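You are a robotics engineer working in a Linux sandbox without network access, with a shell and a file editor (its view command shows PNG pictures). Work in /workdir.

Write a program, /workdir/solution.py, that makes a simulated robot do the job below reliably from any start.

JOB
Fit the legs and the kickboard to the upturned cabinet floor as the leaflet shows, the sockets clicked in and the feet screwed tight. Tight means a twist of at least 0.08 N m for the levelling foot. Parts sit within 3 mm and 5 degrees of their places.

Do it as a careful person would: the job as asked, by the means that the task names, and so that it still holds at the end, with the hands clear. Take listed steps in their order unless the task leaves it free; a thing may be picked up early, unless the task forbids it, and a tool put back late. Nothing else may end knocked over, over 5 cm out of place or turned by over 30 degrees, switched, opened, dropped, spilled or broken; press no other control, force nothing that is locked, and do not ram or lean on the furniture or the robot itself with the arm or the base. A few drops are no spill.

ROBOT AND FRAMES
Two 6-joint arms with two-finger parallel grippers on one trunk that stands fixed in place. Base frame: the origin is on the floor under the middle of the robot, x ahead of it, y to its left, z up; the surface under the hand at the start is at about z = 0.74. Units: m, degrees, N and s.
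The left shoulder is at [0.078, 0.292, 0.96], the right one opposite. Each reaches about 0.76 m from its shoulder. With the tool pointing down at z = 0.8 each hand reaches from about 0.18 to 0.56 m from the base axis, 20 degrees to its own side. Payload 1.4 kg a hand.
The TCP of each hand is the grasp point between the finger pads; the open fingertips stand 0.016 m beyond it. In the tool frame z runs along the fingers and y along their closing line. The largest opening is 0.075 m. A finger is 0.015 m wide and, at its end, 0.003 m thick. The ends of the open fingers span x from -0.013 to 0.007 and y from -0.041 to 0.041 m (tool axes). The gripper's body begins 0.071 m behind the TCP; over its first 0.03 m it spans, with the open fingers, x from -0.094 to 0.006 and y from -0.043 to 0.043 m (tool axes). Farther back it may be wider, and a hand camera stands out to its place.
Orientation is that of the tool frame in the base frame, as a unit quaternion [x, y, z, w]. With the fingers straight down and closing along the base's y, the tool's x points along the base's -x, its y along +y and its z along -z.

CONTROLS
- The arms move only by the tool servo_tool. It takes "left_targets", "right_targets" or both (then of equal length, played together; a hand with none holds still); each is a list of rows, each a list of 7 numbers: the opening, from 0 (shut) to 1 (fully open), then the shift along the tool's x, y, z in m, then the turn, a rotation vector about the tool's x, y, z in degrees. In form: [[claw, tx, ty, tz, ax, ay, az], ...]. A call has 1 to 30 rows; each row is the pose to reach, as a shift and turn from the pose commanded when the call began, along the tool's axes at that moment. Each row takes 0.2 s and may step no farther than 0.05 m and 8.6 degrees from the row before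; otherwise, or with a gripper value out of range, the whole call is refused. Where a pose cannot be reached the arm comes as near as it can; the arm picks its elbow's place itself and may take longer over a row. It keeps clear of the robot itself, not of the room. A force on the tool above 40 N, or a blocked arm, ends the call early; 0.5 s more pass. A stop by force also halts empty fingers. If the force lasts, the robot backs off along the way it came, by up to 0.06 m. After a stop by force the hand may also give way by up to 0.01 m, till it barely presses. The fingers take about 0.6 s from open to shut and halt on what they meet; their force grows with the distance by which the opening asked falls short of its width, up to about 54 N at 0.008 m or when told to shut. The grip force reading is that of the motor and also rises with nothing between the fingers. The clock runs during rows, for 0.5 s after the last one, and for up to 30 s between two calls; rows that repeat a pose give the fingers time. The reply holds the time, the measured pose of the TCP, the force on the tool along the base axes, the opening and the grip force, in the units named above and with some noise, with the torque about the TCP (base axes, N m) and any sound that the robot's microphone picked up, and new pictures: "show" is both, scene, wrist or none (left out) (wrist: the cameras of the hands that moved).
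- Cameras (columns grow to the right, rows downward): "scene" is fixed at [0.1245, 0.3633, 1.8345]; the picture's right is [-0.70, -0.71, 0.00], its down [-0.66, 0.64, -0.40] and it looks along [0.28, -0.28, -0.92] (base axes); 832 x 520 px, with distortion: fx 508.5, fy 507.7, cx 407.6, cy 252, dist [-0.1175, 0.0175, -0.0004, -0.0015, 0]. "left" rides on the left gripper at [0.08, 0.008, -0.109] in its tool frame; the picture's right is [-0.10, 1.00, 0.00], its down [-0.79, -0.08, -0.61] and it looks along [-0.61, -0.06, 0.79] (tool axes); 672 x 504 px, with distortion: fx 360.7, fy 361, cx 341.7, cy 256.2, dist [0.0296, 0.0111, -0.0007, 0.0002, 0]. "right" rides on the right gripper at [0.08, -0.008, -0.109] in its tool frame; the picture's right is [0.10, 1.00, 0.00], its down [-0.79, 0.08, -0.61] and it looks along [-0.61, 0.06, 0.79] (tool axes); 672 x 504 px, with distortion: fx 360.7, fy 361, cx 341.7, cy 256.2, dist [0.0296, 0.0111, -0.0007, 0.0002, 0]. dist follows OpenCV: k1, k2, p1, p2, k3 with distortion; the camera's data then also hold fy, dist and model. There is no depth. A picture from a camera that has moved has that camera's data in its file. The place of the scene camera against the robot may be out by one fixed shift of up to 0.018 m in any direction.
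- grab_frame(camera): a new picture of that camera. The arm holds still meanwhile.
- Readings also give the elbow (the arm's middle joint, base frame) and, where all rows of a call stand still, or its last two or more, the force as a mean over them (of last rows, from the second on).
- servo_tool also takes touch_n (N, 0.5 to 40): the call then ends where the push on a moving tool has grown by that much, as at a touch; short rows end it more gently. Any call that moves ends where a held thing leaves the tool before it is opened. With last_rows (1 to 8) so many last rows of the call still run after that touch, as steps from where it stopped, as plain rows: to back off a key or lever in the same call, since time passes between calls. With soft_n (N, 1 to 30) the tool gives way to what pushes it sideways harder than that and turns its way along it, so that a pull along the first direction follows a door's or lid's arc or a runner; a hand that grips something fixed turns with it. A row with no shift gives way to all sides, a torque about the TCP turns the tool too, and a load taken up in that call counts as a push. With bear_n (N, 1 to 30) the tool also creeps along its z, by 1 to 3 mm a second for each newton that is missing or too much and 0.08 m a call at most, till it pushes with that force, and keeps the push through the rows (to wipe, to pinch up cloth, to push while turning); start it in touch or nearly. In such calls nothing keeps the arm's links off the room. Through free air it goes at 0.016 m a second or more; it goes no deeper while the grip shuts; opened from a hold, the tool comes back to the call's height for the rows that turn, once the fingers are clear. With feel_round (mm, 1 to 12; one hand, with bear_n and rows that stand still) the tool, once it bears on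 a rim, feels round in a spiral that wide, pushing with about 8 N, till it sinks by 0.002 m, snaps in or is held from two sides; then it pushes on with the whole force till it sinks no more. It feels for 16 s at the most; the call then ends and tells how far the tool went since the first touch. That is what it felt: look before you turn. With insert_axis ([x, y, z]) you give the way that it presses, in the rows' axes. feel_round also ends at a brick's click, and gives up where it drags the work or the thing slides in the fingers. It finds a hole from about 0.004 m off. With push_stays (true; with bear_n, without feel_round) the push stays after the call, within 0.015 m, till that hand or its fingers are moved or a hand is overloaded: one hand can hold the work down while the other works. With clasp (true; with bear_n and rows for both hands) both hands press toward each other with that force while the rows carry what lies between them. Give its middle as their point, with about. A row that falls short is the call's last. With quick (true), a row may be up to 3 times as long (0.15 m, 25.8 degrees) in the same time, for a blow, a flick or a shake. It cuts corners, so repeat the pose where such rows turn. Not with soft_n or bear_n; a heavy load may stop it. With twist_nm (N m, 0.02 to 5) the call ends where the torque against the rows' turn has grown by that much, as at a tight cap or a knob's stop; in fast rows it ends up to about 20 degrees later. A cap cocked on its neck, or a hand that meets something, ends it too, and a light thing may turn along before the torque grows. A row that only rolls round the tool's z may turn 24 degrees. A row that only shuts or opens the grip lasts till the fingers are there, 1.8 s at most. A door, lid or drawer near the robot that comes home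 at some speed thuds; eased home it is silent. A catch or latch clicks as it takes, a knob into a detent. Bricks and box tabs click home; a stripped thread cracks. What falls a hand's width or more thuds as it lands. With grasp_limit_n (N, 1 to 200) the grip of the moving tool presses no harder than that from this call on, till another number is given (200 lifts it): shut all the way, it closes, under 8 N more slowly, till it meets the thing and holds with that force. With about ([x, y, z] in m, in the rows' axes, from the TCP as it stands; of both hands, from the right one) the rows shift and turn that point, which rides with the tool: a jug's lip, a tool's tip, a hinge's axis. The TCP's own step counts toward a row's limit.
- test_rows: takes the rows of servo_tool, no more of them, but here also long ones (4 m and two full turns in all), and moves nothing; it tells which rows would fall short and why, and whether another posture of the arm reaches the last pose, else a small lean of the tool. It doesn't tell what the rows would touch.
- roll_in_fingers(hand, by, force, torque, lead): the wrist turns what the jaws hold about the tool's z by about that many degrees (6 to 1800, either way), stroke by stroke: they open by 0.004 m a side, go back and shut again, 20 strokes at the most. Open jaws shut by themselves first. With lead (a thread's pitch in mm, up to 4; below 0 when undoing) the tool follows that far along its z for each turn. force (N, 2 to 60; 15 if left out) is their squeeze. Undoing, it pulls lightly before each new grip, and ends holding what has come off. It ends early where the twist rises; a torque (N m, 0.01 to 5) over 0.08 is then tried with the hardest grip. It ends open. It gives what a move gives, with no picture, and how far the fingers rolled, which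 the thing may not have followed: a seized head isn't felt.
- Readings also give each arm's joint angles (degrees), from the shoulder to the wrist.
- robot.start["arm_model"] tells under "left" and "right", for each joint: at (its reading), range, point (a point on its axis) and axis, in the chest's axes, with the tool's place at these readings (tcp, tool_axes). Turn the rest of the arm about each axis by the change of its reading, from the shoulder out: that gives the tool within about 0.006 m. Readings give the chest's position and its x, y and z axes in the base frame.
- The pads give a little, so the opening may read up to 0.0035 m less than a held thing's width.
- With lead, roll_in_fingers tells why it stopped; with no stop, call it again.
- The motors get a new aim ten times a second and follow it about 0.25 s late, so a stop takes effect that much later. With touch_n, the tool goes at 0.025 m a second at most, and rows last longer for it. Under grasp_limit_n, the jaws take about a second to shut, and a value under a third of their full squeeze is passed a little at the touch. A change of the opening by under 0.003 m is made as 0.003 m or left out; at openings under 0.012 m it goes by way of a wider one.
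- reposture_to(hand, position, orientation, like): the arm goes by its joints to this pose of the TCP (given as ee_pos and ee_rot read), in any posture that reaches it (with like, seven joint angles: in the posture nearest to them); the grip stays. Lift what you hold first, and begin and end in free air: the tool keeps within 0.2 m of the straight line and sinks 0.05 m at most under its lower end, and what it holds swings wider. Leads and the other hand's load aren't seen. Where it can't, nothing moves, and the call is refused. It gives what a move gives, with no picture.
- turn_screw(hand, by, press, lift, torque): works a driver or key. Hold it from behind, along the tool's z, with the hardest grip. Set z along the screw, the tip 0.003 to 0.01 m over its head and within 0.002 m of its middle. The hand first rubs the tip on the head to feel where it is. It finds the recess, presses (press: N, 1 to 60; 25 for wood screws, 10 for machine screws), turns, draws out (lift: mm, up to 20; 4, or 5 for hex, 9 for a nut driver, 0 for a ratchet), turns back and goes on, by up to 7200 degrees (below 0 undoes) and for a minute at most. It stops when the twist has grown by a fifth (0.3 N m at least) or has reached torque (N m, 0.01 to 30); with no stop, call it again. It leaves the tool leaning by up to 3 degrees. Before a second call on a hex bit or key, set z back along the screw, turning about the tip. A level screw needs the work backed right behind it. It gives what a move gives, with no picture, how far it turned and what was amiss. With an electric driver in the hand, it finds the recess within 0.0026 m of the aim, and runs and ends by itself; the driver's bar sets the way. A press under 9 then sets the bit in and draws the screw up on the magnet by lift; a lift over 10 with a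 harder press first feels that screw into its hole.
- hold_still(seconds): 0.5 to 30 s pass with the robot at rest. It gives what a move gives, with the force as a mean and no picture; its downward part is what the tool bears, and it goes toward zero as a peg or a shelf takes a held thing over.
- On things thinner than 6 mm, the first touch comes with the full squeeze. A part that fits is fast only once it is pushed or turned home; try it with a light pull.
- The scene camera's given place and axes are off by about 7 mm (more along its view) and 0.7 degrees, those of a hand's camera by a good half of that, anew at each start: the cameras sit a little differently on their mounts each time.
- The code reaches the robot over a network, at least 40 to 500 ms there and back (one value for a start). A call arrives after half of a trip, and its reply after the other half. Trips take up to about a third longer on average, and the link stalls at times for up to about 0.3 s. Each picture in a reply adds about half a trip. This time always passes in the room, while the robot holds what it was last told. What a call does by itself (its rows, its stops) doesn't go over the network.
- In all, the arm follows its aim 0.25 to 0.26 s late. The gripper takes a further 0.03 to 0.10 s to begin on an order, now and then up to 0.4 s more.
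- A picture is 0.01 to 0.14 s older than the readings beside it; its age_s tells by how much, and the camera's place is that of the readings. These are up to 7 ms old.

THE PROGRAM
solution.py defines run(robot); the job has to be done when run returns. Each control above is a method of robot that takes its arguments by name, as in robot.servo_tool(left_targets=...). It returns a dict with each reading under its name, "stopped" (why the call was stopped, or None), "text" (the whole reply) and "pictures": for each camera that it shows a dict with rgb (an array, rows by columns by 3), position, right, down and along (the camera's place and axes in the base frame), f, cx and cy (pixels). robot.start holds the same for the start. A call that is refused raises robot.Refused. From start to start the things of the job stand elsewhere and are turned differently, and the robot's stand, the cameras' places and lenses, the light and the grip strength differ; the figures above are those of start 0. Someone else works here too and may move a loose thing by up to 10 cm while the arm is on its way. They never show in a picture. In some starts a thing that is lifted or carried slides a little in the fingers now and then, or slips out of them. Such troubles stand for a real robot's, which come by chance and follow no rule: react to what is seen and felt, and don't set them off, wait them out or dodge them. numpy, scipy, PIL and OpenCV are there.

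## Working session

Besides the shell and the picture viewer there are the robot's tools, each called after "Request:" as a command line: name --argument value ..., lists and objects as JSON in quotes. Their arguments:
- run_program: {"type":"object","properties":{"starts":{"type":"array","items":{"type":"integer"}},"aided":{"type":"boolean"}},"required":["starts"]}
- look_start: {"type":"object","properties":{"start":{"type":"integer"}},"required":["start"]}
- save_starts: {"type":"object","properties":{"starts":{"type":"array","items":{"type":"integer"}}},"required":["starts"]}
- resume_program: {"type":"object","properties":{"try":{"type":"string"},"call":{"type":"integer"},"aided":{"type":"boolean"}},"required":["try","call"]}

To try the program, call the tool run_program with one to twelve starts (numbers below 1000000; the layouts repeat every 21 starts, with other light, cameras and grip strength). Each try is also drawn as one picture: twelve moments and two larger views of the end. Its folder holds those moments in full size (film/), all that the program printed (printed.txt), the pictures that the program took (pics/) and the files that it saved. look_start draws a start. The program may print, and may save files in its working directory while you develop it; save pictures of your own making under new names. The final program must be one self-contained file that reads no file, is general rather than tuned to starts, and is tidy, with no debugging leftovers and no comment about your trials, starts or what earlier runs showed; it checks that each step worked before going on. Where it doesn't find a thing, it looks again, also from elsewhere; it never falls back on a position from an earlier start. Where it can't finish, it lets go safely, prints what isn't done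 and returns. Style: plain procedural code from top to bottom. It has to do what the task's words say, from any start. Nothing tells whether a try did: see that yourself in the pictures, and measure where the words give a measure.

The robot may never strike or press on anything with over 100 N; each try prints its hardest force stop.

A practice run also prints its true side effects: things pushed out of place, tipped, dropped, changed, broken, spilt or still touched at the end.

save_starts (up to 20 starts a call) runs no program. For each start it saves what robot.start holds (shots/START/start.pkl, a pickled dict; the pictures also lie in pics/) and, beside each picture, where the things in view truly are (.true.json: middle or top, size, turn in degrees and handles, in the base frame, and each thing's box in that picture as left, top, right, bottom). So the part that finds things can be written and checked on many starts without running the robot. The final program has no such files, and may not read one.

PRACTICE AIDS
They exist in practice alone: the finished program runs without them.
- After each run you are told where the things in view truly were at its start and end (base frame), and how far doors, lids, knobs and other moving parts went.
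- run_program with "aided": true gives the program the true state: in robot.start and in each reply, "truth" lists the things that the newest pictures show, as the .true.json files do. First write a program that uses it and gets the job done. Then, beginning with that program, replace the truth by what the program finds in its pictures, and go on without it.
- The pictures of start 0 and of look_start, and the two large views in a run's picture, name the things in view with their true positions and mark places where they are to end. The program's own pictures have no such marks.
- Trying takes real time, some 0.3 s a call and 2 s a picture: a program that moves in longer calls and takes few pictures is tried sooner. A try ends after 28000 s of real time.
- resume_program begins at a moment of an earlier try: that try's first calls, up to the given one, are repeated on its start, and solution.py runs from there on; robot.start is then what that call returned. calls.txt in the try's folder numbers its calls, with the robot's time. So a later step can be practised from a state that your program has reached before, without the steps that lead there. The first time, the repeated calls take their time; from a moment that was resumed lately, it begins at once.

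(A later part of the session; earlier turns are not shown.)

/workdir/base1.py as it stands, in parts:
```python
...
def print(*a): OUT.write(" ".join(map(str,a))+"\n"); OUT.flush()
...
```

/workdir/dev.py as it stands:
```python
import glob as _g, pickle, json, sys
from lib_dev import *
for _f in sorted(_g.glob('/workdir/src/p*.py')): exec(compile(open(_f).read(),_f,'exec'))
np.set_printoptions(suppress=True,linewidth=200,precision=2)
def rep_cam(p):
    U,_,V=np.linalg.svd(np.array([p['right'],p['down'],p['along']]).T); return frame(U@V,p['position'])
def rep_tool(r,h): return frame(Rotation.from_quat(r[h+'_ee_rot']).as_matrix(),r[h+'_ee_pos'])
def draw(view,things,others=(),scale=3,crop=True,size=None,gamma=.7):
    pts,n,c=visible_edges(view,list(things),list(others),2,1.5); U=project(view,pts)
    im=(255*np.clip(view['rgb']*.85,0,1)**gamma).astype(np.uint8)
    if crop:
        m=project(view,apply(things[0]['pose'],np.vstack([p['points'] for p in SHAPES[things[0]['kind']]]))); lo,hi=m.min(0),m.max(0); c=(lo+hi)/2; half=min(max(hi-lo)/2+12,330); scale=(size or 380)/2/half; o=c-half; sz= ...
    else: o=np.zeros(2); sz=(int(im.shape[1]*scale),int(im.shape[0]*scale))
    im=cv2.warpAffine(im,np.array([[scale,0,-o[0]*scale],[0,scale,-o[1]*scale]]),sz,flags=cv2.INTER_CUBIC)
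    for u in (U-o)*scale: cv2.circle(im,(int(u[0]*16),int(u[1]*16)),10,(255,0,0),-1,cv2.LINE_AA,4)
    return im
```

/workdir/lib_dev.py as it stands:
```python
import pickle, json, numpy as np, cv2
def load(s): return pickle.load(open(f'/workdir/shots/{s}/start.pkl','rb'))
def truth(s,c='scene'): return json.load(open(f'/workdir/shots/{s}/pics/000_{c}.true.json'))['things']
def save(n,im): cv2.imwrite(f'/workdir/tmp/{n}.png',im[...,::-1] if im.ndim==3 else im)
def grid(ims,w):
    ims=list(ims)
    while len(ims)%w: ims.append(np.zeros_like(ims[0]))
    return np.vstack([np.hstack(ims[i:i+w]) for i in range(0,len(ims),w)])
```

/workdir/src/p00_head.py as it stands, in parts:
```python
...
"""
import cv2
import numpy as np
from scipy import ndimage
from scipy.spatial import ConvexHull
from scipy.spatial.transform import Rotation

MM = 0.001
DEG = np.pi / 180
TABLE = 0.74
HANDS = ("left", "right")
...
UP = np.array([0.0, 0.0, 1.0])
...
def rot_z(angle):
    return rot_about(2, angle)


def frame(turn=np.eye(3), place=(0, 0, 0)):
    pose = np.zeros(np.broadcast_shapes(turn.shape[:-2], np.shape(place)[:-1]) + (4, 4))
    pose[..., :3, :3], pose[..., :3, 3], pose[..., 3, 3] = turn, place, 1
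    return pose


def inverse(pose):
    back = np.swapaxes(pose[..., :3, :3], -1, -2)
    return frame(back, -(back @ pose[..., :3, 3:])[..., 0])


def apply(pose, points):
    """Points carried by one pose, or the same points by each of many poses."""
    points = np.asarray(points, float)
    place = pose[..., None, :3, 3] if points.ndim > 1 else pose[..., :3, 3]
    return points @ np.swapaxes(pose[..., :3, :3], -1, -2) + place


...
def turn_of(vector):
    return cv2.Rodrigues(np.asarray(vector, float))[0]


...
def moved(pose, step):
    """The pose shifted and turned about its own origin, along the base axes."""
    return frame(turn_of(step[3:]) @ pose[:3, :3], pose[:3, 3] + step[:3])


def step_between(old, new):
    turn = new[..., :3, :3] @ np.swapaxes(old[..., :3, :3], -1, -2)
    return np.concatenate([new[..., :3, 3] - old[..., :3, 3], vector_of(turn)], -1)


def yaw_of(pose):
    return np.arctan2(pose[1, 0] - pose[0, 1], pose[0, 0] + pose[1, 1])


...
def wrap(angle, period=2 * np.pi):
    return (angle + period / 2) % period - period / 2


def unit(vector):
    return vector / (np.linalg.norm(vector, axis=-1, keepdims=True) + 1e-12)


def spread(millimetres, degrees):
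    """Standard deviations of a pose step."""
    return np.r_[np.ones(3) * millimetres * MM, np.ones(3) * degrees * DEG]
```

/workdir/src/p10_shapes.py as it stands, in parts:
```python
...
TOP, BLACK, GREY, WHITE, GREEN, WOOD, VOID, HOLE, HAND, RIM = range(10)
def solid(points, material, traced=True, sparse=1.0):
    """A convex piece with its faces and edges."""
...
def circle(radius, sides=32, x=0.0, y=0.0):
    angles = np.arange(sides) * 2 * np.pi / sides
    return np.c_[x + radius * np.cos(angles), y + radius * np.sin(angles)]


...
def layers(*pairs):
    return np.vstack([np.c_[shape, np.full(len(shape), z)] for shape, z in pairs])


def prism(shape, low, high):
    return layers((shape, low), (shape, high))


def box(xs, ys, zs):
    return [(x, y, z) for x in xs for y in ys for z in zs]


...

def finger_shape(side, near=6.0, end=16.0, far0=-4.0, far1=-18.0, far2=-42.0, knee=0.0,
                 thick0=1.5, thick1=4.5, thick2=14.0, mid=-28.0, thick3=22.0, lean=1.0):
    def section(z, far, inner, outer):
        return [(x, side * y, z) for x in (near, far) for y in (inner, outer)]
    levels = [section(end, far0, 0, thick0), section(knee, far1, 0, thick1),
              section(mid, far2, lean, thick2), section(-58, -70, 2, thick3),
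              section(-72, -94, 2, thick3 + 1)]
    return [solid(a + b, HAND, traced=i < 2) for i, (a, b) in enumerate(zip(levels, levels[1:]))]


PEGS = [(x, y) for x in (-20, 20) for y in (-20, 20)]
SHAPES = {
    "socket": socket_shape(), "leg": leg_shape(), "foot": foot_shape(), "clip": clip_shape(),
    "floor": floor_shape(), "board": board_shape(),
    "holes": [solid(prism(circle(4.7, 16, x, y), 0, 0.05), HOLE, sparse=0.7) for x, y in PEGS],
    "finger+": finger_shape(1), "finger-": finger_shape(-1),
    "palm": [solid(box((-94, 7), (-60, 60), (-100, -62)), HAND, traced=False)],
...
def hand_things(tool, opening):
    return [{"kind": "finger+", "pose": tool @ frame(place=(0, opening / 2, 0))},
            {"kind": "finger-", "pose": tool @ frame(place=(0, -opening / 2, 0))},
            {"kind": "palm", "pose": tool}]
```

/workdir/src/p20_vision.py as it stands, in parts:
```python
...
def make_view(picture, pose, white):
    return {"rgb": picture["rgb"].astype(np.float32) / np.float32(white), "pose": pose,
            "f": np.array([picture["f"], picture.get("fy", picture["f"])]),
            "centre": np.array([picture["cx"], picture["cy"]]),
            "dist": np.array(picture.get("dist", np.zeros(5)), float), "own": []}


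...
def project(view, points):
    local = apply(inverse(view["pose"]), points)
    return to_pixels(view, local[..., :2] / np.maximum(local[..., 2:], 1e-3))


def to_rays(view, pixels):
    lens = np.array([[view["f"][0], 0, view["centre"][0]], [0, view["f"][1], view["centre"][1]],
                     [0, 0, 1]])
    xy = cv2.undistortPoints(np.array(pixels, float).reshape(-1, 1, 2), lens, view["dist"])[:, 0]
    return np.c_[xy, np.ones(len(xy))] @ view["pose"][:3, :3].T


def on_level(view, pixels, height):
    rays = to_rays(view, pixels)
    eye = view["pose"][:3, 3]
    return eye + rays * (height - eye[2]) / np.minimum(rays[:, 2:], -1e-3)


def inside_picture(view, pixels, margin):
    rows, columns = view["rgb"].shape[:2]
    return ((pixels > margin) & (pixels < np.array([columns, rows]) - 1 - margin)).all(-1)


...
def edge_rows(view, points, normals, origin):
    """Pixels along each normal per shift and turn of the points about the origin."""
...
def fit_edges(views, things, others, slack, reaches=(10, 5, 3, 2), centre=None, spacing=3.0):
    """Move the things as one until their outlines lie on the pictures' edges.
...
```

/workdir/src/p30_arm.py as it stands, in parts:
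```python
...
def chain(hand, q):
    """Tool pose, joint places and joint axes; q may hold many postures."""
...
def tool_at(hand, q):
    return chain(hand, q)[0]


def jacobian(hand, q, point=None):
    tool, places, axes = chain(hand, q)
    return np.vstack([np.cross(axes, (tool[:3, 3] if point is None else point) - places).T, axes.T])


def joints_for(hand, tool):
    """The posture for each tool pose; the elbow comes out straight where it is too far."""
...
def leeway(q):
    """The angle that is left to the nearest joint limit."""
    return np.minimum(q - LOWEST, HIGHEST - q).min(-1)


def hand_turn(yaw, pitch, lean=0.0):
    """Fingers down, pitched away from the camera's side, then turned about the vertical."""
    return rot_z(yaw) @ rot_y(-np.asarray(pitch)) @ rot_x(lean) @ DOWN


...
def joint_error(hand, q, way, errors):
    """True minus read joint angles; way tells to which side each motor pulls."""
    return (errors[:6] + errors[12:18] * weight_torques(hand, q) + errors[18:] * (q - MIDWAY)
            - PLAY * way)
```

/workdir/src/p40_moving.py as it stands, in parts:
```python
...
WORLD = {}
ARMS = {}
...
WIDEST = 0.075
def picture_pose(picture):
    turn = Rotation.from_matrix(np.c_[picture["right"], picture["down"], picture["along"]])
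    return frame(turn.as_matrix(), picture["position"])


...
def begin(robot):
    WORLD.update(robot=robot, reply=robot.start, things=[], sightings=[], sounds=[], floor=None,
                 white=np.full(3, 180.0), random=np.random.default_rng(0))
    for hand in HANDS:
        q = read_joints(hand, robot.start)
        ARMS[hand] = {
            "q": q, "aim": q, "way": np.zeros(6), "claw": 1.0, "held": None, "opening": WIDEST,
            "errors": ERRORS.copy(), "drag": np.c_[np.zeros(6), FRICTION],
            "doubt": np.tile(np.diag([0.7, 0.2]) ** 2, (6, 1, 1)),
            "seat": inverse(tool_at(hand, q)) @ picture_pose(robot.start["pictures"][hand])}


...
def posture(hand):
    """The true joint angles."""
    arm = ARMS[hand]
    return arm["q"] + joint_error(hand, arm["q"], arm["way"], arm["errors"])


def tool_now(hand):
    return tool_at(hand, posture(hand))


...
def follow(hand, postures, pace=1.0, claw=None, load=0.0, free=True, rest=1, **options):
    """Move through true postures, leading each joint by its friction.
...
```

```bash
cd /workdir
cat > src/p45_clearance.py <<'E'
# ---------------------------------------------------------------- keeping clear

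# What each thing takes up, in mm: middle, half sizes, and whether it is round about z.
BULK = {
    "socket": [((0, 0, 8), (29, 29, 8), False), ((0, 0, 27), (22, 22, 11), True)],
    "leg": [((0, 0, 47.5), (16, 16, 47.5), True)],
    "foot": [((0, 0, 15), (10, 10, 15), True), ((0, 0, 39), (17, 17, 9), True),
             ((0, 0, 56), (27, 27, 8), True)],
    "clip": [((0, 0, 8), (20, 20, 8), True), ((0, 29, 8), (10, 10, 8), False)],
    "floor": [((0, 0, -8), (170, 120, 8), False)],
    "board": [((0, 0, 57.5), (170, 8, 57.5), False), ((-115, -12, 28), (15, 5, 17), False),
              ((115, -12, 28), (15, 5, 17), False)],
    "stand": [((0, 0, 13), (75, 32, 13), False)],
    "block": [((0, 0, 21), (78, 78, 21), False)],
    "leaflet": [((0, -15, 150), (215, 15, 155), False)],
    "trunk": [((40, 0, 800), (130, 440, 42), False), ((-20, 0, 1300), (60, 60, 500), True)],
}
TRUNK = {"kind": "trunk", "pose": np.eye(4)}


def finger_balls():
    balls = []
    for z, far, radius in ((14, -10, 2), (7, -13, 2), (0, -18, 2.5), (-8, -25, 3.5), (-17, -33, 5),
                           (-28, -42, 7), (-42, -55, 10), (-58, -85, 11)):
        for x in np.linspace(7 - radius, far + radius, int(-far / (6 + radius)) + 2):
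            balls.append((x, radius, z, radius))
    return np.array(balls) * MM


FINGER_BALLS = finger_balls()
BODY_BALLS = MM * np.array(
    [(x, y, -82, 14) for x in (-80, -56, -32, -8) for y in (-32, -11, 11, 32)]
    + [(-44, 0, -120, 34), (-44, 0, -160, 38), (15, 0, -125, 8), (35, 0, -122, 8),
       (55, 0, -119, 8), (85, -6, -114, 18), (85, 6, -114, 18)])


def skin(kind):
    """Points on a thing's surface."""
    points = []
    for middle, half, round_ in BULK[kind]:
        if round_:
            points.append(middle + prism(circle(half[0], 12), -half[2], half[2]))
            points.append(middle + layers((circle(half[0], 12), 0)))
        else:
            points.append(np.add(middle, box(*(np.linspace(-h, h, int(h / 12) + 2) for h in half))))
    return np.vstack(points) * MM


SKINS = {kind: skin(kind) for kind in ("socket", "leg", "foot", "clip", "board")}


def distance_to(thing, points):
    local = apply(inverse(thing["pose"]), points)
    nearest = np.inf
    for middle, half, round_ in BULK[thing["kind"]]:
        out = np.abs(local - np.array(middle) * MM)
        if round_:
            out[..., 0], out[..., 1] = np.hypot(out[..., 0], out[..., 1]), -1.0
        out -= np.array(half) * MM
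        gap = np.linalg.norm(np.maximum(out, 0), axis=-1) + np.minimum(out.max(-1), 0)
        nearest = np.minimum(nearest, gap)
    return nearest


def hand_balls(opening):
    finger = FINGER_BALLS + (0, opening / 2, 0, 0)
    return np.vstack([finger, finger * (1, -1, 1, 1), BODY_BALLS])


def arm_balls(hand, q):
    """Middles and radii of balls that cover the arm's links."""
    places = chain(hand, q)[1]
    spots = [(1, 0.5, 0.045), (1, 1.0, 0.06), (2, 0.25, 0.05), (2, 0.5, 0.04), (2, 0.75, 0.04),
             (2, 1.0, 0.045), (3, 0.6, 0.05)]
    middles = [places[..., j, :] * (1 - part) + places[..., j + 1, :] * part for j, part, _ in spots]
    return np.stack(middles, -2), np.array([radius for _, _, radius in spots])


def gaps(middles, radii, things, table=True):
    """The least distance of each row of balls from the things."""
    gap = (middles[..., 2] - radii).min(-1) - TABLE if table else np.ones(middles.shape[:-2])
    low, high = middles.min(-2), middles.max(-2)
    for thing in things:
        size = max(np.linalg.norm(m) + np.linalg.norm(h) for m, h, _ in BULK[thing["kind"]]) * MM
        place = thing["pose"][:3, 3]
        near = np.linalg.norm(np.clip(place, low, high) - place, axis=-1) < size + 0.06
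        if near.any():
            gap[near] = np.minimum(gap[near], (distance_to(thing, middles[near]) - radii).min(-1))
    return gap


def obstacles(*but):
    held = [arm["held"]["thing"] for arm in ARMS.values() if arm["held"]]
    return [t for t in WORLD["things"] if not any(t is other for other in list(but) + held)]


def other_hand(hand):
    return HANDS[hand == "left"]


def hand_gaps(tools, opening, things):
    balls = hand_balls(opening)
    return gaps(apply(tools, balls[:, :3]), balls[:, 3], things + [TRUNK])


def room(hand, postures, opening=None, things=None):
    """For each posture, how clear the arm and its load are of the things and the other arm."""
    postures = np.atleast_2d(postures)
    things = obstacles() if things is None else things
    tools, held = tool_at(hand, postures), ARMS[hand]["held"]
    balls = hand_balls(ARMS[hand]["opening"] if opening is None else opening)
    if held:
        points = apply(held["grip"], SKINS[held["thing"]["kind"]])
        balls = np.vstack([balls, np.c_[points, np.zeros(len(points))]])
    links, sizes = arm_balls(hand, postures)
    middles = np.concatenate([apply(tools, balls[:, :3]), links], -2)
    radii = np.r_[balls[:, 3], sizes]
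    gap = gaps(middles, radii, things + [TRUNK])
    other = other_hand(hand)
    links, sizes = arm_balls(other, posture(other))
    coarse = MM * np.array([(-10, 0, -10, 50), (-44, 0, -75, 75), (-44, 0, -150, 45),
                            (30, 0, -120, 20), (80, 0, -114, 25)])
    theirs = np.vstack([np.c_[links, sizes],
                        np.c_[apply(tool_now(other), coarse[:, :3]), coarse[:, 3]]])
    own = np.c_[np.linspace(SHOULDER[hand] - 0.08 * UP, SHOULDER[hand], 2), (0.05, 0.05)]
    for *middle, radius in np.vstack([theirs, own]):
        apart = np.linalg.norm(middles - middle, axis=-1) - radii - radius
        gap = np.minimum(gap, apart.min(-1) - 0.01)
    return gap


def way_room(hand, postures, margin):
    """The least room along joint moves; near its ends the way needs no more than they have."""
    path = np.vstack([np.linspace(a, b, int(np.abs(a - b).max() / (2.5 * DEG)) + 2)
                      for a, b in zip(postures, postures[1:])])
    gap = room(hand, path)
    places = tool_at(hand, path)[:, :3, 3]
    need = np.full(len(path), margin)
    for end in (0, -1):
        apart = np.linalg.norm(places - places[end], axis=1) + 0.1 * np.abs(path - path[end]).max(1)
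        need = np.minimum(need, gap[end] - 0.004 + 0.25 * apart)
    return (gap - need).min()


def plan_way(hand, goal, margin=0.03):
    """Postures that lead to the goal, raised as far as the things on the way need it."""
    start = posture(hand)

    def raised(q, degrees, tip):
        return np.clip(q + degrees * DEG * np.array([0, -1, -tip, 0.6, 0, 0]), LOWEST, HIGHEST)

    ways = [[start, goal]]
    for degrees in (8, 16, 28, 42):
        for tip in (0.0, 0.7, -0.7):
            first, last = raised(start, degrees, tip), raised(goal, degrees, tip)
            ways += [[start, (first + last) / 2, goal], [start, first, goal], [start, last, goal],
                     [start, first, last, goal]]
    for _ in range(60):
        jitter = WORLD["random"].normal(0, 15 * DEG, (2, 6))
        ways.append([start, raised(start + jitter[0], 20, 0), raised(goal + jitter[1], 20, 0), goal])
    best, most = None, -0.5 * margin
    for way in ways:
        spare = way_room(hand, way, margin)
        if spare >= 0:
            return way[1:]
        if spare > most:
            best, most = way[1:], spare
    return best


def travel(hand, goal, pace=1.0, **options):
    """Go to a posture by a clear way."""
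    way = plan_way(hand, goal)
    if way is None:
        raise RuntimeError("the %s arm has no clear way" % hand)
    reply = follow(hand, way, pace, **options)
    if reply["stopped"] and not ARMS[hand]["held"]:
        raise RuntimeError("the %s arm was stopped on its way" % hand)
    return reply


def park(hand):
    goal = np.array([-35, -25, 75, 60, 90, 0]) * DEG
    if np.abs(posture(hand) - goal).max() > 6 * DEG:
        travel(hand, goal)


E
cat > src/p50_calibration.py <<'E'
# ---------------------------------------------------------------- the floor, and calibration by it

FLOOR_TOP = TABLE + 0.016
SEATS = np.array([(-115, -75, 0), (115, -75, 0), (-115, 52, 0), (115, 52, 0)]) * MM
HOLES = np.array([seat + (x * MM, y * MM, 0) for seat in SEATS for x, y in PEGS])


def camera_at(hand, q, way, errors):
    tool = tool_at(hand, q + joint_error(hand, q, way, errors))
    return tool @ frame(turn_of(errors[9:12]), errors[6:9]) @ ARMS[hand]["seat"]


def place_view(view):
    """Put a hand camera's view where the present calibration has it."""
    hand, errors = view["hand"], ARMS[view["hand"]]["errors"]
    view["pose"] = camera_at(hand, view["q"], view["way"], errors)
    view["tool"] = tool_at(hand, view["q"] + joint_error(hand, view["q"], view["way"], errors))
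    view["own"] = hand_things(view["tool"], view["opening"])
    return view


def hand_view(hand, reply=None):
    """The view in a reply, or a new one."""
    pictures = reply["pictures"] if reply else {}
    if hand not in pictures:
        pictures = WORLD["robot"].grab_frame(camera=hand)["pictures"]
    arm = ARMS[hand]
    view = make_view(pictures[hand], None, WORLD["white"][hand])
    q = joints_for(hand, picture_pose(pictures[hand]) @ inverse(arm["seat"]))
    return place_view(dict(view, hand=hand, q=q, way=arm["way"], opening=arm["opening"]))


def scene_view():
    picture = WORLD["robot"].grab_frame(camera="scene")["pictures"]["scene"]
    view = make_view(picture, WORLD["scene"] @ picture_pose(picture), WORLD["white"]["scene"])
    return dict(view, hand=None)


def floor_things(pose):
    return [{"kind": "floor", "pose": pose}] + [
        {"kind": "holes", "pose": pose @ frame(place=seat)} for seat in SEATS]


def dark_dots(view, height, radius):
    """Pixels of the dark dots that could be round holes of that radius at that height."""
    grey = cv2.GaussianBlur(view["rgb"].mean(2), (0, 0), 0.7)
    size = 2 * int(radius * view["f"][0] / (view["pose"][2, 3] - height) * 1.6) + 7
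    ground = cv2.morphologyEx(grey, cv2.MORPH_CLOSE,
                              cv2.getStructuringElement(cv2.MORPH_ELLIPSE, (size, size)))
    _, _, stats, middles = cv2.connectedComponentsWithStats((grey < 0.72 * ground).astype(np.uint8))
    rays = to_rays(view, middles)
    depth = (view["pose"][2, 3] - height) / np.maximum(-rays[:, 2], 0.05)
    area = np.pi * (radius * view["f"][0] / depth) ** 2 * np.maximum(-rays[:, 2], 0.05)
    filled = stats[:, 4] > 0.4 * stats[:, 2] * stats[:, 3]
    return middles[filled & (stats[:, 4] > 0.3 * area) & (stats[:, 4] < 2.5 * area)]


def floor_guesses(view):
    """Floor poses that would explain the holes in a view, the likeliest first."""
    pixels = dark_dots(view, FLOOR_TOP, 0.0047)
    if len(pixels) < 6:
        return []
    dots = on_level(view, pixels, FLOOR_TOP)
    first, second = np.nonzero(np.triu(np.abs(cdist(dots, dots) - 0.0566) < 0.008))
    middles = (dots[first] + dots[second]) / 2
    middles = middles[(np.abs(cdist(middles, dots) - 0.0283) < 0.005).sum(1) >= 3]
    found = {}
    for (a, b), (k, l) in product(combinations(middles, 2), permutations(SEATS, 2)):
        if abs(np.linalg.norm(a - b) / np.linalg.norm(k - l) - 1) < 0.12:
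            turn = rot_z(np.arctan2(*(b - a)[1::-1]) - np.arctan2(*(l - k)[1::-1]))
            pose = frame(turn, (a + b) / 2 - turn @ (k + l) / 2)
            apart = cdist(apply(pose, HOLES), dots)
            holes = np.nonzero(apart.min(1) < 0.014)[0]
            if len(holes) >= 6:
                found[tuple(zip(holes, apart.argmin(1)[holes]))] = pose
    guesses = []
    for pairs in sorted(found, key=len, reverse=True)[:6]:
        holes, seen = np.array(pairs).T
        pose = found[pairs]
        for width in (8, 4, 2, 1, 1):
            points = apply(pose, HOLES[holes])
            miss = pixels[seen] - project(view, points)
            weight = np.tile(1 / (1 + (miss ** 2).sum(1) / width ** 2), 2)
            rows = np.vstack([edge_rows(view, points, np.tile(normal, (len(points), 1)), pose[:3, 3])
                              for normal in np.eye(2)])
            pose = moved(pose, np.linalg.solve((rows.T * weight) @ rows
                                               + np.diag(spread(10, 2) ** -2),
                                               rows.T @ (weight * miss.T.ravel())))
        guesses.append(pose)
    return guesses


def sight_floor(view):
    """The floor's fit in a view: from where it is known to be, else from its holes."""
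    others = [t for t in obstacles(WORLD["floor"]) if t["kind"] in SHAPES]
    slack = spread(15, 2) if view["hand"] else spread(20, 1)
    if WORLD["floor"]:
        fit = fit_edges([view], floor_things(WORLD["floor"]["pose"]), others, slack, (8, 4, 2, 2))
        if fit["share"] > 0.7 and fit["count"] > 80:
            return fit
    fits = [fit_edges([view], floor_things(guess), others, slack, (8, 4, 2))
            for guess in floor_guesses(view)]
    fits = [fit for fit in fits if fit["share"] > 0.45 and fit["count"] > 50]
    return max(fits, key=lambda fit: fit["count"] * fit["share"], default=None)


def balance_white(view, pose):
    """Scale a camera's colours so that the floor comes out white."""
    spots = apply(pose, box(np.linspace(-0.16, 0.16, 17), np.linspace(-0.11, 0.11, 12), [0]))
    pixels = project(view, spots)
    pixels = pixels[inside_picture(view, pixels, 2)].astype(int)
    colours = view["rgb"][pixels[:, 1], pixels[:, 0]]
    level = colours.sum(1)
    white = np.median(colours[level >= np.percentile(level, 60)], 0)
    WORLD["white"][view["hand"] or "scene"] *= white
    view["rgb"] /= white


def add_sighting(view, fit):
    """Keep where the floor puts the camera, and how sure that is."""
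    arm = fit["pose"][:3, 3] - view["pose"][:3, 3]
    carry = np.block([[np.eye(3), np.cross(arm, np.eye(3)).T], [np.zeros((3, 3)), np.eye(3)]])
    doubt = carry @ np.linalg.inv(fit["info"] / 4 + np.diag(spread(50, 10) ** -2)) @ carry.T
    rows = jacobian(view["hand"], view["q"], view["pose"][:3, 3])
    doubt += rows @ rows.T * (0.06 * DEG) ** 2 + np.diag(spread(0.2, 0.03) ** 2)
    WORLD["sightings"].append({
        "hand": view["hand"], "q": view["q"], "way": view["way"],
        "camera": inverse(fit["pose"]) @ view["pose"],
        "weight": np.linalg.cholesky(np.linalg.inv(doubt)).T})


def calibrate():
    """Fit both arms' errors and the floor's place to all sightings."""
    start = WORLD["floor"]["pose"]
    count = len(ERRORS)
    groups = [(hand, k * count, {key: np.array([s[key] for s in WORLD["sightings"]
                                                 if s["hand"] == hand])
                                 for key in ("q", "way", "camera", "weight")})
              for k, hand in enumerate(HANDS)]

    def floor_of(x):
        return frame(rot_z(yaw_of(start) + 0.1 * x[-1]),
                     (*(start[:2, 3] + 0.1 * x[-3:-1]), FLOOR_TOP))

    def misses(x):
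        parts = [x]
        for hand, at, seen in groups:
            if len(seen["q"]):
                cameras = camera_at(hand, seen["q"], seen["way"],
                                    ERRORS + ERROR_SPREAD * x[at:at + count])
                miss = (seen["weight"] @ step_between(cameras, floor_of(x) @ seen["camera"])[..., None])
                parts.append((miss / (1 + (miss ** 2).sum(1, keepdims=True) / 40) ** 0.35).ravel())
        return np.concatenate(parts)

    x = np.concatenate([(ARMS[hand]["errors"] - ERRORS) / ERROR_SPREAD for hand in HANDS]
                       + [np.zeros(3)])
    x = least_squares(misses, x, method="lm", max_nfev=12 * len(x), xtol=1e-4, ftol=1e-4).x
    for hand, at, _ in groups:
        ARMS[hand]["errors"] = ERRORS + ERROR_SPREAD * x[at:at + count]
    move_floor(floor_of(x))


def move_floor(pose):
    change = pose @ inverse(WORLD["floor"]["pose"])
    for thing in WORLD["things"]:
        if thing is WORLD["floor"] or thing.get("fitted"):
            thing["pose"] = change @ thing["pose"]


def know_floor(view, fit):
    """Begin with a level floor where a first view has it."""
    eye, place = view["pose"][:3, 3], fit["pose"][:3, 3]
    place = eye + (place - eye) * (FLOOR_TOP - eye[2]) / (place[2] - eye[2])
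    WORLD["floor"] = {"kind": "floor", "pose": frame(rot_z(yaw_of(fit["pose"])), place)}
    WORLD["things"].append(WORLD["floor"])


def lookouts(hand, point, distances, count, wide=1.0):
    """Random postures from which the hand's camera has the point clear of the fingers."""
    random = WORLD["random"]
    bearing = np.arctan2(*(point - SHOULDER[hand])[1::-1])
    turns = hand_turn(bearing + wide * random.uniform(-80, 80, count) * DEG,
                      random.uniform(-35, 40, count) * DEG,
                      wide * random.uniform(-35, 35, count) * DEG)
    spots = np.c_[wide * random.uniform(-0.3, 0.3, count), random.uniform(-0.42, -0.15, count),
                  np.ones(count)]
    spots = apply(ARMS[hand]["seat"], unit(spots) * random.uniform(*distances, (count, 1)))
    postures = joints_for(hand, frame(turns, point - (turns @ spots[..., None])[..., 0]))
    return postures[leeway(postures) > 3 * DEG]


def high_and_clear(hand, postures, height):
    """Those postures that keep the hand above all that may stand on the table."""
    tips = apply(tool_at(hand, postures), hand_balls(WIDEST)[:, :3])
    postures = postures[(tips[..., 2] - 0.8 * np.maximum(tips[..., 0] - 0.55, 0)).min(1) > height]
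    return postures[room(hand, postures) > 0.04]


def calibration_tour(hand, count=12):
    """Look at the floor from postures that differ as much as they can."""
    middle = WORLD["floor"]["pose"][:3, 3] if WORLD["floor"] else np.array([0.38, 0.06, FLOOR_TOP])
    postures = high_and_clear(hand, lookouts(hand, middle, (0.28, 0.42), 3000), 0.935)
    scale = np.array([3.0, 1.5, 1.0, 1.0, 1.5, 0.7])
    chosen = [np.argmin(np.abs((postures - np.median(postures, 0)) * scale).sum(1))]
    while len(chosen) < count:
        chosen.append(np.argmax(cdist(postures * scale, postures[chosen] * scale).min(1)))
    todo, seen = list(postures[chosen]), 0
    while todo:
        near = int(np.argmin([np.abs(q - posture(hand)).sum() for q in todo])) if seen else 0
        view = hand_view(hand, travel(hand, todo.pop(near), rest=2, show="wrist"))
        fit = sight_floor(view)
        if fit is None:
            continue
        if not WORLD["floor"]:
            know_floor(view, fit)
        if not seen:
            balance_white(view, fit["pose"])
        seen += 1
        add_sighting(view, fit)
        calibrate()
        WORLD["views"].append(view)
    if seen < count // 2:
        raise RuntimeError("the %s camera doesn't find the cabinet floor" % hand)


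E
python3 - <<'E'
p='/workdir/src/p00_head.py'; s=open(p).read()
s=s.replace('''import cv2
import numpy as np
from scipy import ndimage
from scipy.spatial import ConvexHull
''','''from itertools import combinations, permutations, product

import cv2
import numpy as np
from scipy import ndimage
from scipy.optimize import least_squares
from scipy.spatial import ConvexHull
from scipy.spatial.distance import cdist
''')
open(p,'w').write(s)
p='/workdir/src/p40_moving.py'; s=open(p).read()
s=s.replace('''sounds=[], floor=None,
                 white=np.full(3, 180.0), random=np.random.default_rng(0))''','''sounds=[], floor=None,
                 views=[], scene=np.eye(4), random=np.random.default_rng(0),
                 white={camera: np.full(3, 180.0) for camera in HANDS + ("scene",)})''')
open(p,'w').write(s)
p='/workdir/src/p10_shapes.py'; s=open(p).read()
a=s.index('def finger_shape'); b=s.index('PEGS =')
s=s[:a]+'''def finger_shape(side):
    sections = [[(x, side * y, z) for x in (6.5, far) for y in (0, thick)]
                for z, far, thick in ((16, -4, 2), (0, -18, 5), (-28, -42, 15), (-44, -56, 20),
                                      (-58, -70, 23), (-72, -94, 23))]
    return [solid(a + b, HAND, traced=False) for a, b in zip(sections, sections[1:])]


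'''+s[b:]
open(p,'w').write(s)
E
cat > t_floor.py <<'E'
from dev import *
import time
class Fake:
    def __init__(s,r): s.start=r
for s in range(40):
    r=load(s); begin(Fake(r)); f=[t for t in truth(s) if t['name']=='cabinet floor'][0]; o=[]
    for cam in ('scene','left','right'):
        p=r['pictures'][cam]; v=make_view(p,picture_pose(p),WORLD['white'][cam]); v['hand']=None if cam=='scene' else cam
        if cam!='scene': v['own']=hand_things(tool_now(cam),.075)
        t=time.time(); fit=sight_floor(v)
        o.append('%s %4d %.2f %s %6.1f %.1fs'%(cam[0],fit['count'],fit['share'],np.round((fit['pose'][:2,3]-f['centre'][:2])*1e3).astype(int),wrap(yaw_of(fit['pose'])-f['yaw']*DEG)/DEG,time.time()-t) if fit else cam[0]+' none')
    print(s,' | '.join(o))
E
python3 t_floor.py
```

```text
0 s  127 0.67 [ -4 -13]   -0.4 0.1s | l  310 1.00 [ 2 -1]    1.5 0.1s | r  229 0.96 [2 7]   -3.1 0.1s
1 s  167 1.00 [17 35]    0.5 0.1s | l  140 1.00 [-12  -3]   -1.3 0.1s | r none
2 s  154 0.85 [ 1 -2]   -0.3 0.1s | l  126 1.00 [ 6 23]    0.1 0.1s | r  194 1.00 [-5 -9]    1.9 0.0s
3 s  229 0.99 [14 18]   -0.5 0.1s | l  351 1.00 [-1 -5]   -1.4 0.1s | r none
4 s none | l  136 0.98 [-21  10]   -3.1 0.1s | r  288 1.00 [-17   4]    3.5 0.1s
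5 s  204 0.80 [14  3]   -0.3 0.1s | l  312 1.00 [ 3 -3]    0.2 0.1s | r  305 1.00 [ 8 28]   -1.8 0.1s
6 s none | l  123 1.00 [17 24]    2.0 0.1s | r none
7 s  201 0.97 [-4  0]   -0.7 0.1s | l  123 1.00 [-18  -2]   -2.4 0.1s | r  178 0.91 [3 5]    0.3 0.0s
8 s  109 0.71 [-9 -6]    0.1 0.1s | l  347 0.99 [ 9 -8]   -2.1 0.1s | r none
9 s  158 0.81 [ 2 -9]    0.1 0.1s | l  116 1.00 [-35  10]   -4.8 0.1s | r  307 0.95 [  6 -27]   -1.3 0.1s
10 s none | l  152 1.00 [-3  1]   -1.2 0.1s | r none
11 s  207 0.97 [-1  5]    1.0 0.1s | l  168 1.00 [-1  6]    2.7 0.1s | r  292 1.00 [ 0 29]   -1.7 0.1s
12 s   76 0.60 [-9 22]   -0.2 0.1s | l  137 1.00 [ 4 -1]   -1.5 0.1s | r  212 1.00 [ 9 13]   -1.2 0.1s
13 s none | l  106 1.00 [ -4 -11]    1.1 0.1s | r  216 1.00 [-9 -7]    2.4 0.1s
14 s  121 0.62 [ 17 -11]   -0.5 0.0s | l none | r  198 0.99 [-11 -12]    0.3 0.1s
15 s none | l  330 1.00 [-2 -4]    3.0 0.1s | r  238 1.00 [-1  1]    1.4 0.1s
16 s  197 1.00 [ 5 23]    0.9 0.1s | l none | r  239 1.00 [-5  8]   -0.2 0.1s
17 s  190 0.95 [-4  0]    0.6 0.1s | l none | r  287 0.99 [12 -3]   -2.0 0.1s
18 s  196 0.88 [20 -4]    0.3 0.1s | l  378 0.98 [ 8 -8]   -0.8 0.1s | r  208 0.96 [22  9]   -2.6 0.1s
19 s none | l  111 1.00 [-3  5]    0.0 0.1s | r  235 1.00 [ 6 -7]   -1.2 0.1s
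20 s  203 0.86 [ 4 10]   -0.1 0.1s | l  366 1.00 [ -2 -18]   -4.5 0.1s | r  269 1.00 [8 1]   -0.8 0.1s
21 s  172 0.93 [-2 -6]    0.1 0.1s | l  302 1.00 [1 6]    1.3 0.1s | r  237 0.97 [8 0]   -3.1 0.1s
22 s  179 1.00 [-11  11]    1.0 0.1s | l none | r none
23 s  127 0.73 [-1 -1]    0.0 0.1s | l  132 0.90 [-3 22]   -0.4 0.0s | r  280 1.00 [-16 -13]    2.1 0.1s
24 s  110 0.65 [ 6 -7]    0.1 0.1s | l  121 1.00 [-10  -2]   -1.4 0.1s | r  259 1.00 [13 -4]   -1.0 0.1s
25 s  132 0.68 [-15   7]    0.4 0.1s | l  113 1.00 [-19  17]   -2.6 0.1s | r none
26 s  147 0.78 [13  4]   -0.4 0.1s | l  328 1.00 [-1  2]   -0.3 0.1s | r  194 0.49 [  -4 -208]   -2.1 0.1s
27 s  176 0.87 [-16   8]    0.4 0.1s | l none | r  253 0.97 [-8 -4]   -0.2 0.1s
28 s none | l  125 1.00 [-22   1]   -2.3 0.1s | r  266 0.96 [12  3]   -0.5 0.1s
29 s  189 0.91 [9 6]   -0.3 0.1s | l  344 0.99 [ 8 -6]   -2.2 0.1s | r  234 0.97 [17  1]   -2.8 0.1s
30 s none | l  159 1.00 [-34   9]   -4.8 0.1s | r  227 0.95 [  0 -22]   -1.0 0.1s
31 s none | l  147 1.00 [-4 -4]   -1.6 0.1s | r  192 1.00 [15 13]   -5.7 0.1s
32 s   96 0.60 [18  0]    1.0 0.1s | l  279 1.00 [5 1]    2.6 0.1s | r  276 1.00 [-2 25]   -1.1 0.1s
33 s   82 0.66 [-11   0]   -0.3 0.1s | l  131 1.00 [ 1 10]   -1.0 0.1s | r  192 1.00 [12 15]   -1.4 0.1s
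34 s   75 0.60 [-21  -9]    0.2 0.1s | l none | r  222 1.00 [-10 -14]    2.0 0.1s
35 s  171 0.87 [ 5 14]    0.2 0.1s | l none | r  334 1.00 [-18  -9]    1.4 0.1s
36 s   91 0.65 [17 18]    0.8 0.0s | l  369 1.00 [ 3 -5]    2.9 0.1s | r  302 1.00 [-11   0]    1.3 0.1s
37 s   97 0.76 [28 19]    0.2 0.1s | l  332 1.00 [3 1]   -0.9 0.1s | r  182 1.00 [0 2]   -0.6 0.1s
38 s  157 0.78 [  8 -10]   -0.2 0.1s | l none | r  285 1.00 [15 -2]   -1.6 0.1s
39 s  102 0.58 [ -4 -14]    0.2 0.1s | l none | r  203 0.96 [17 14]   -1.2 0.1s
```

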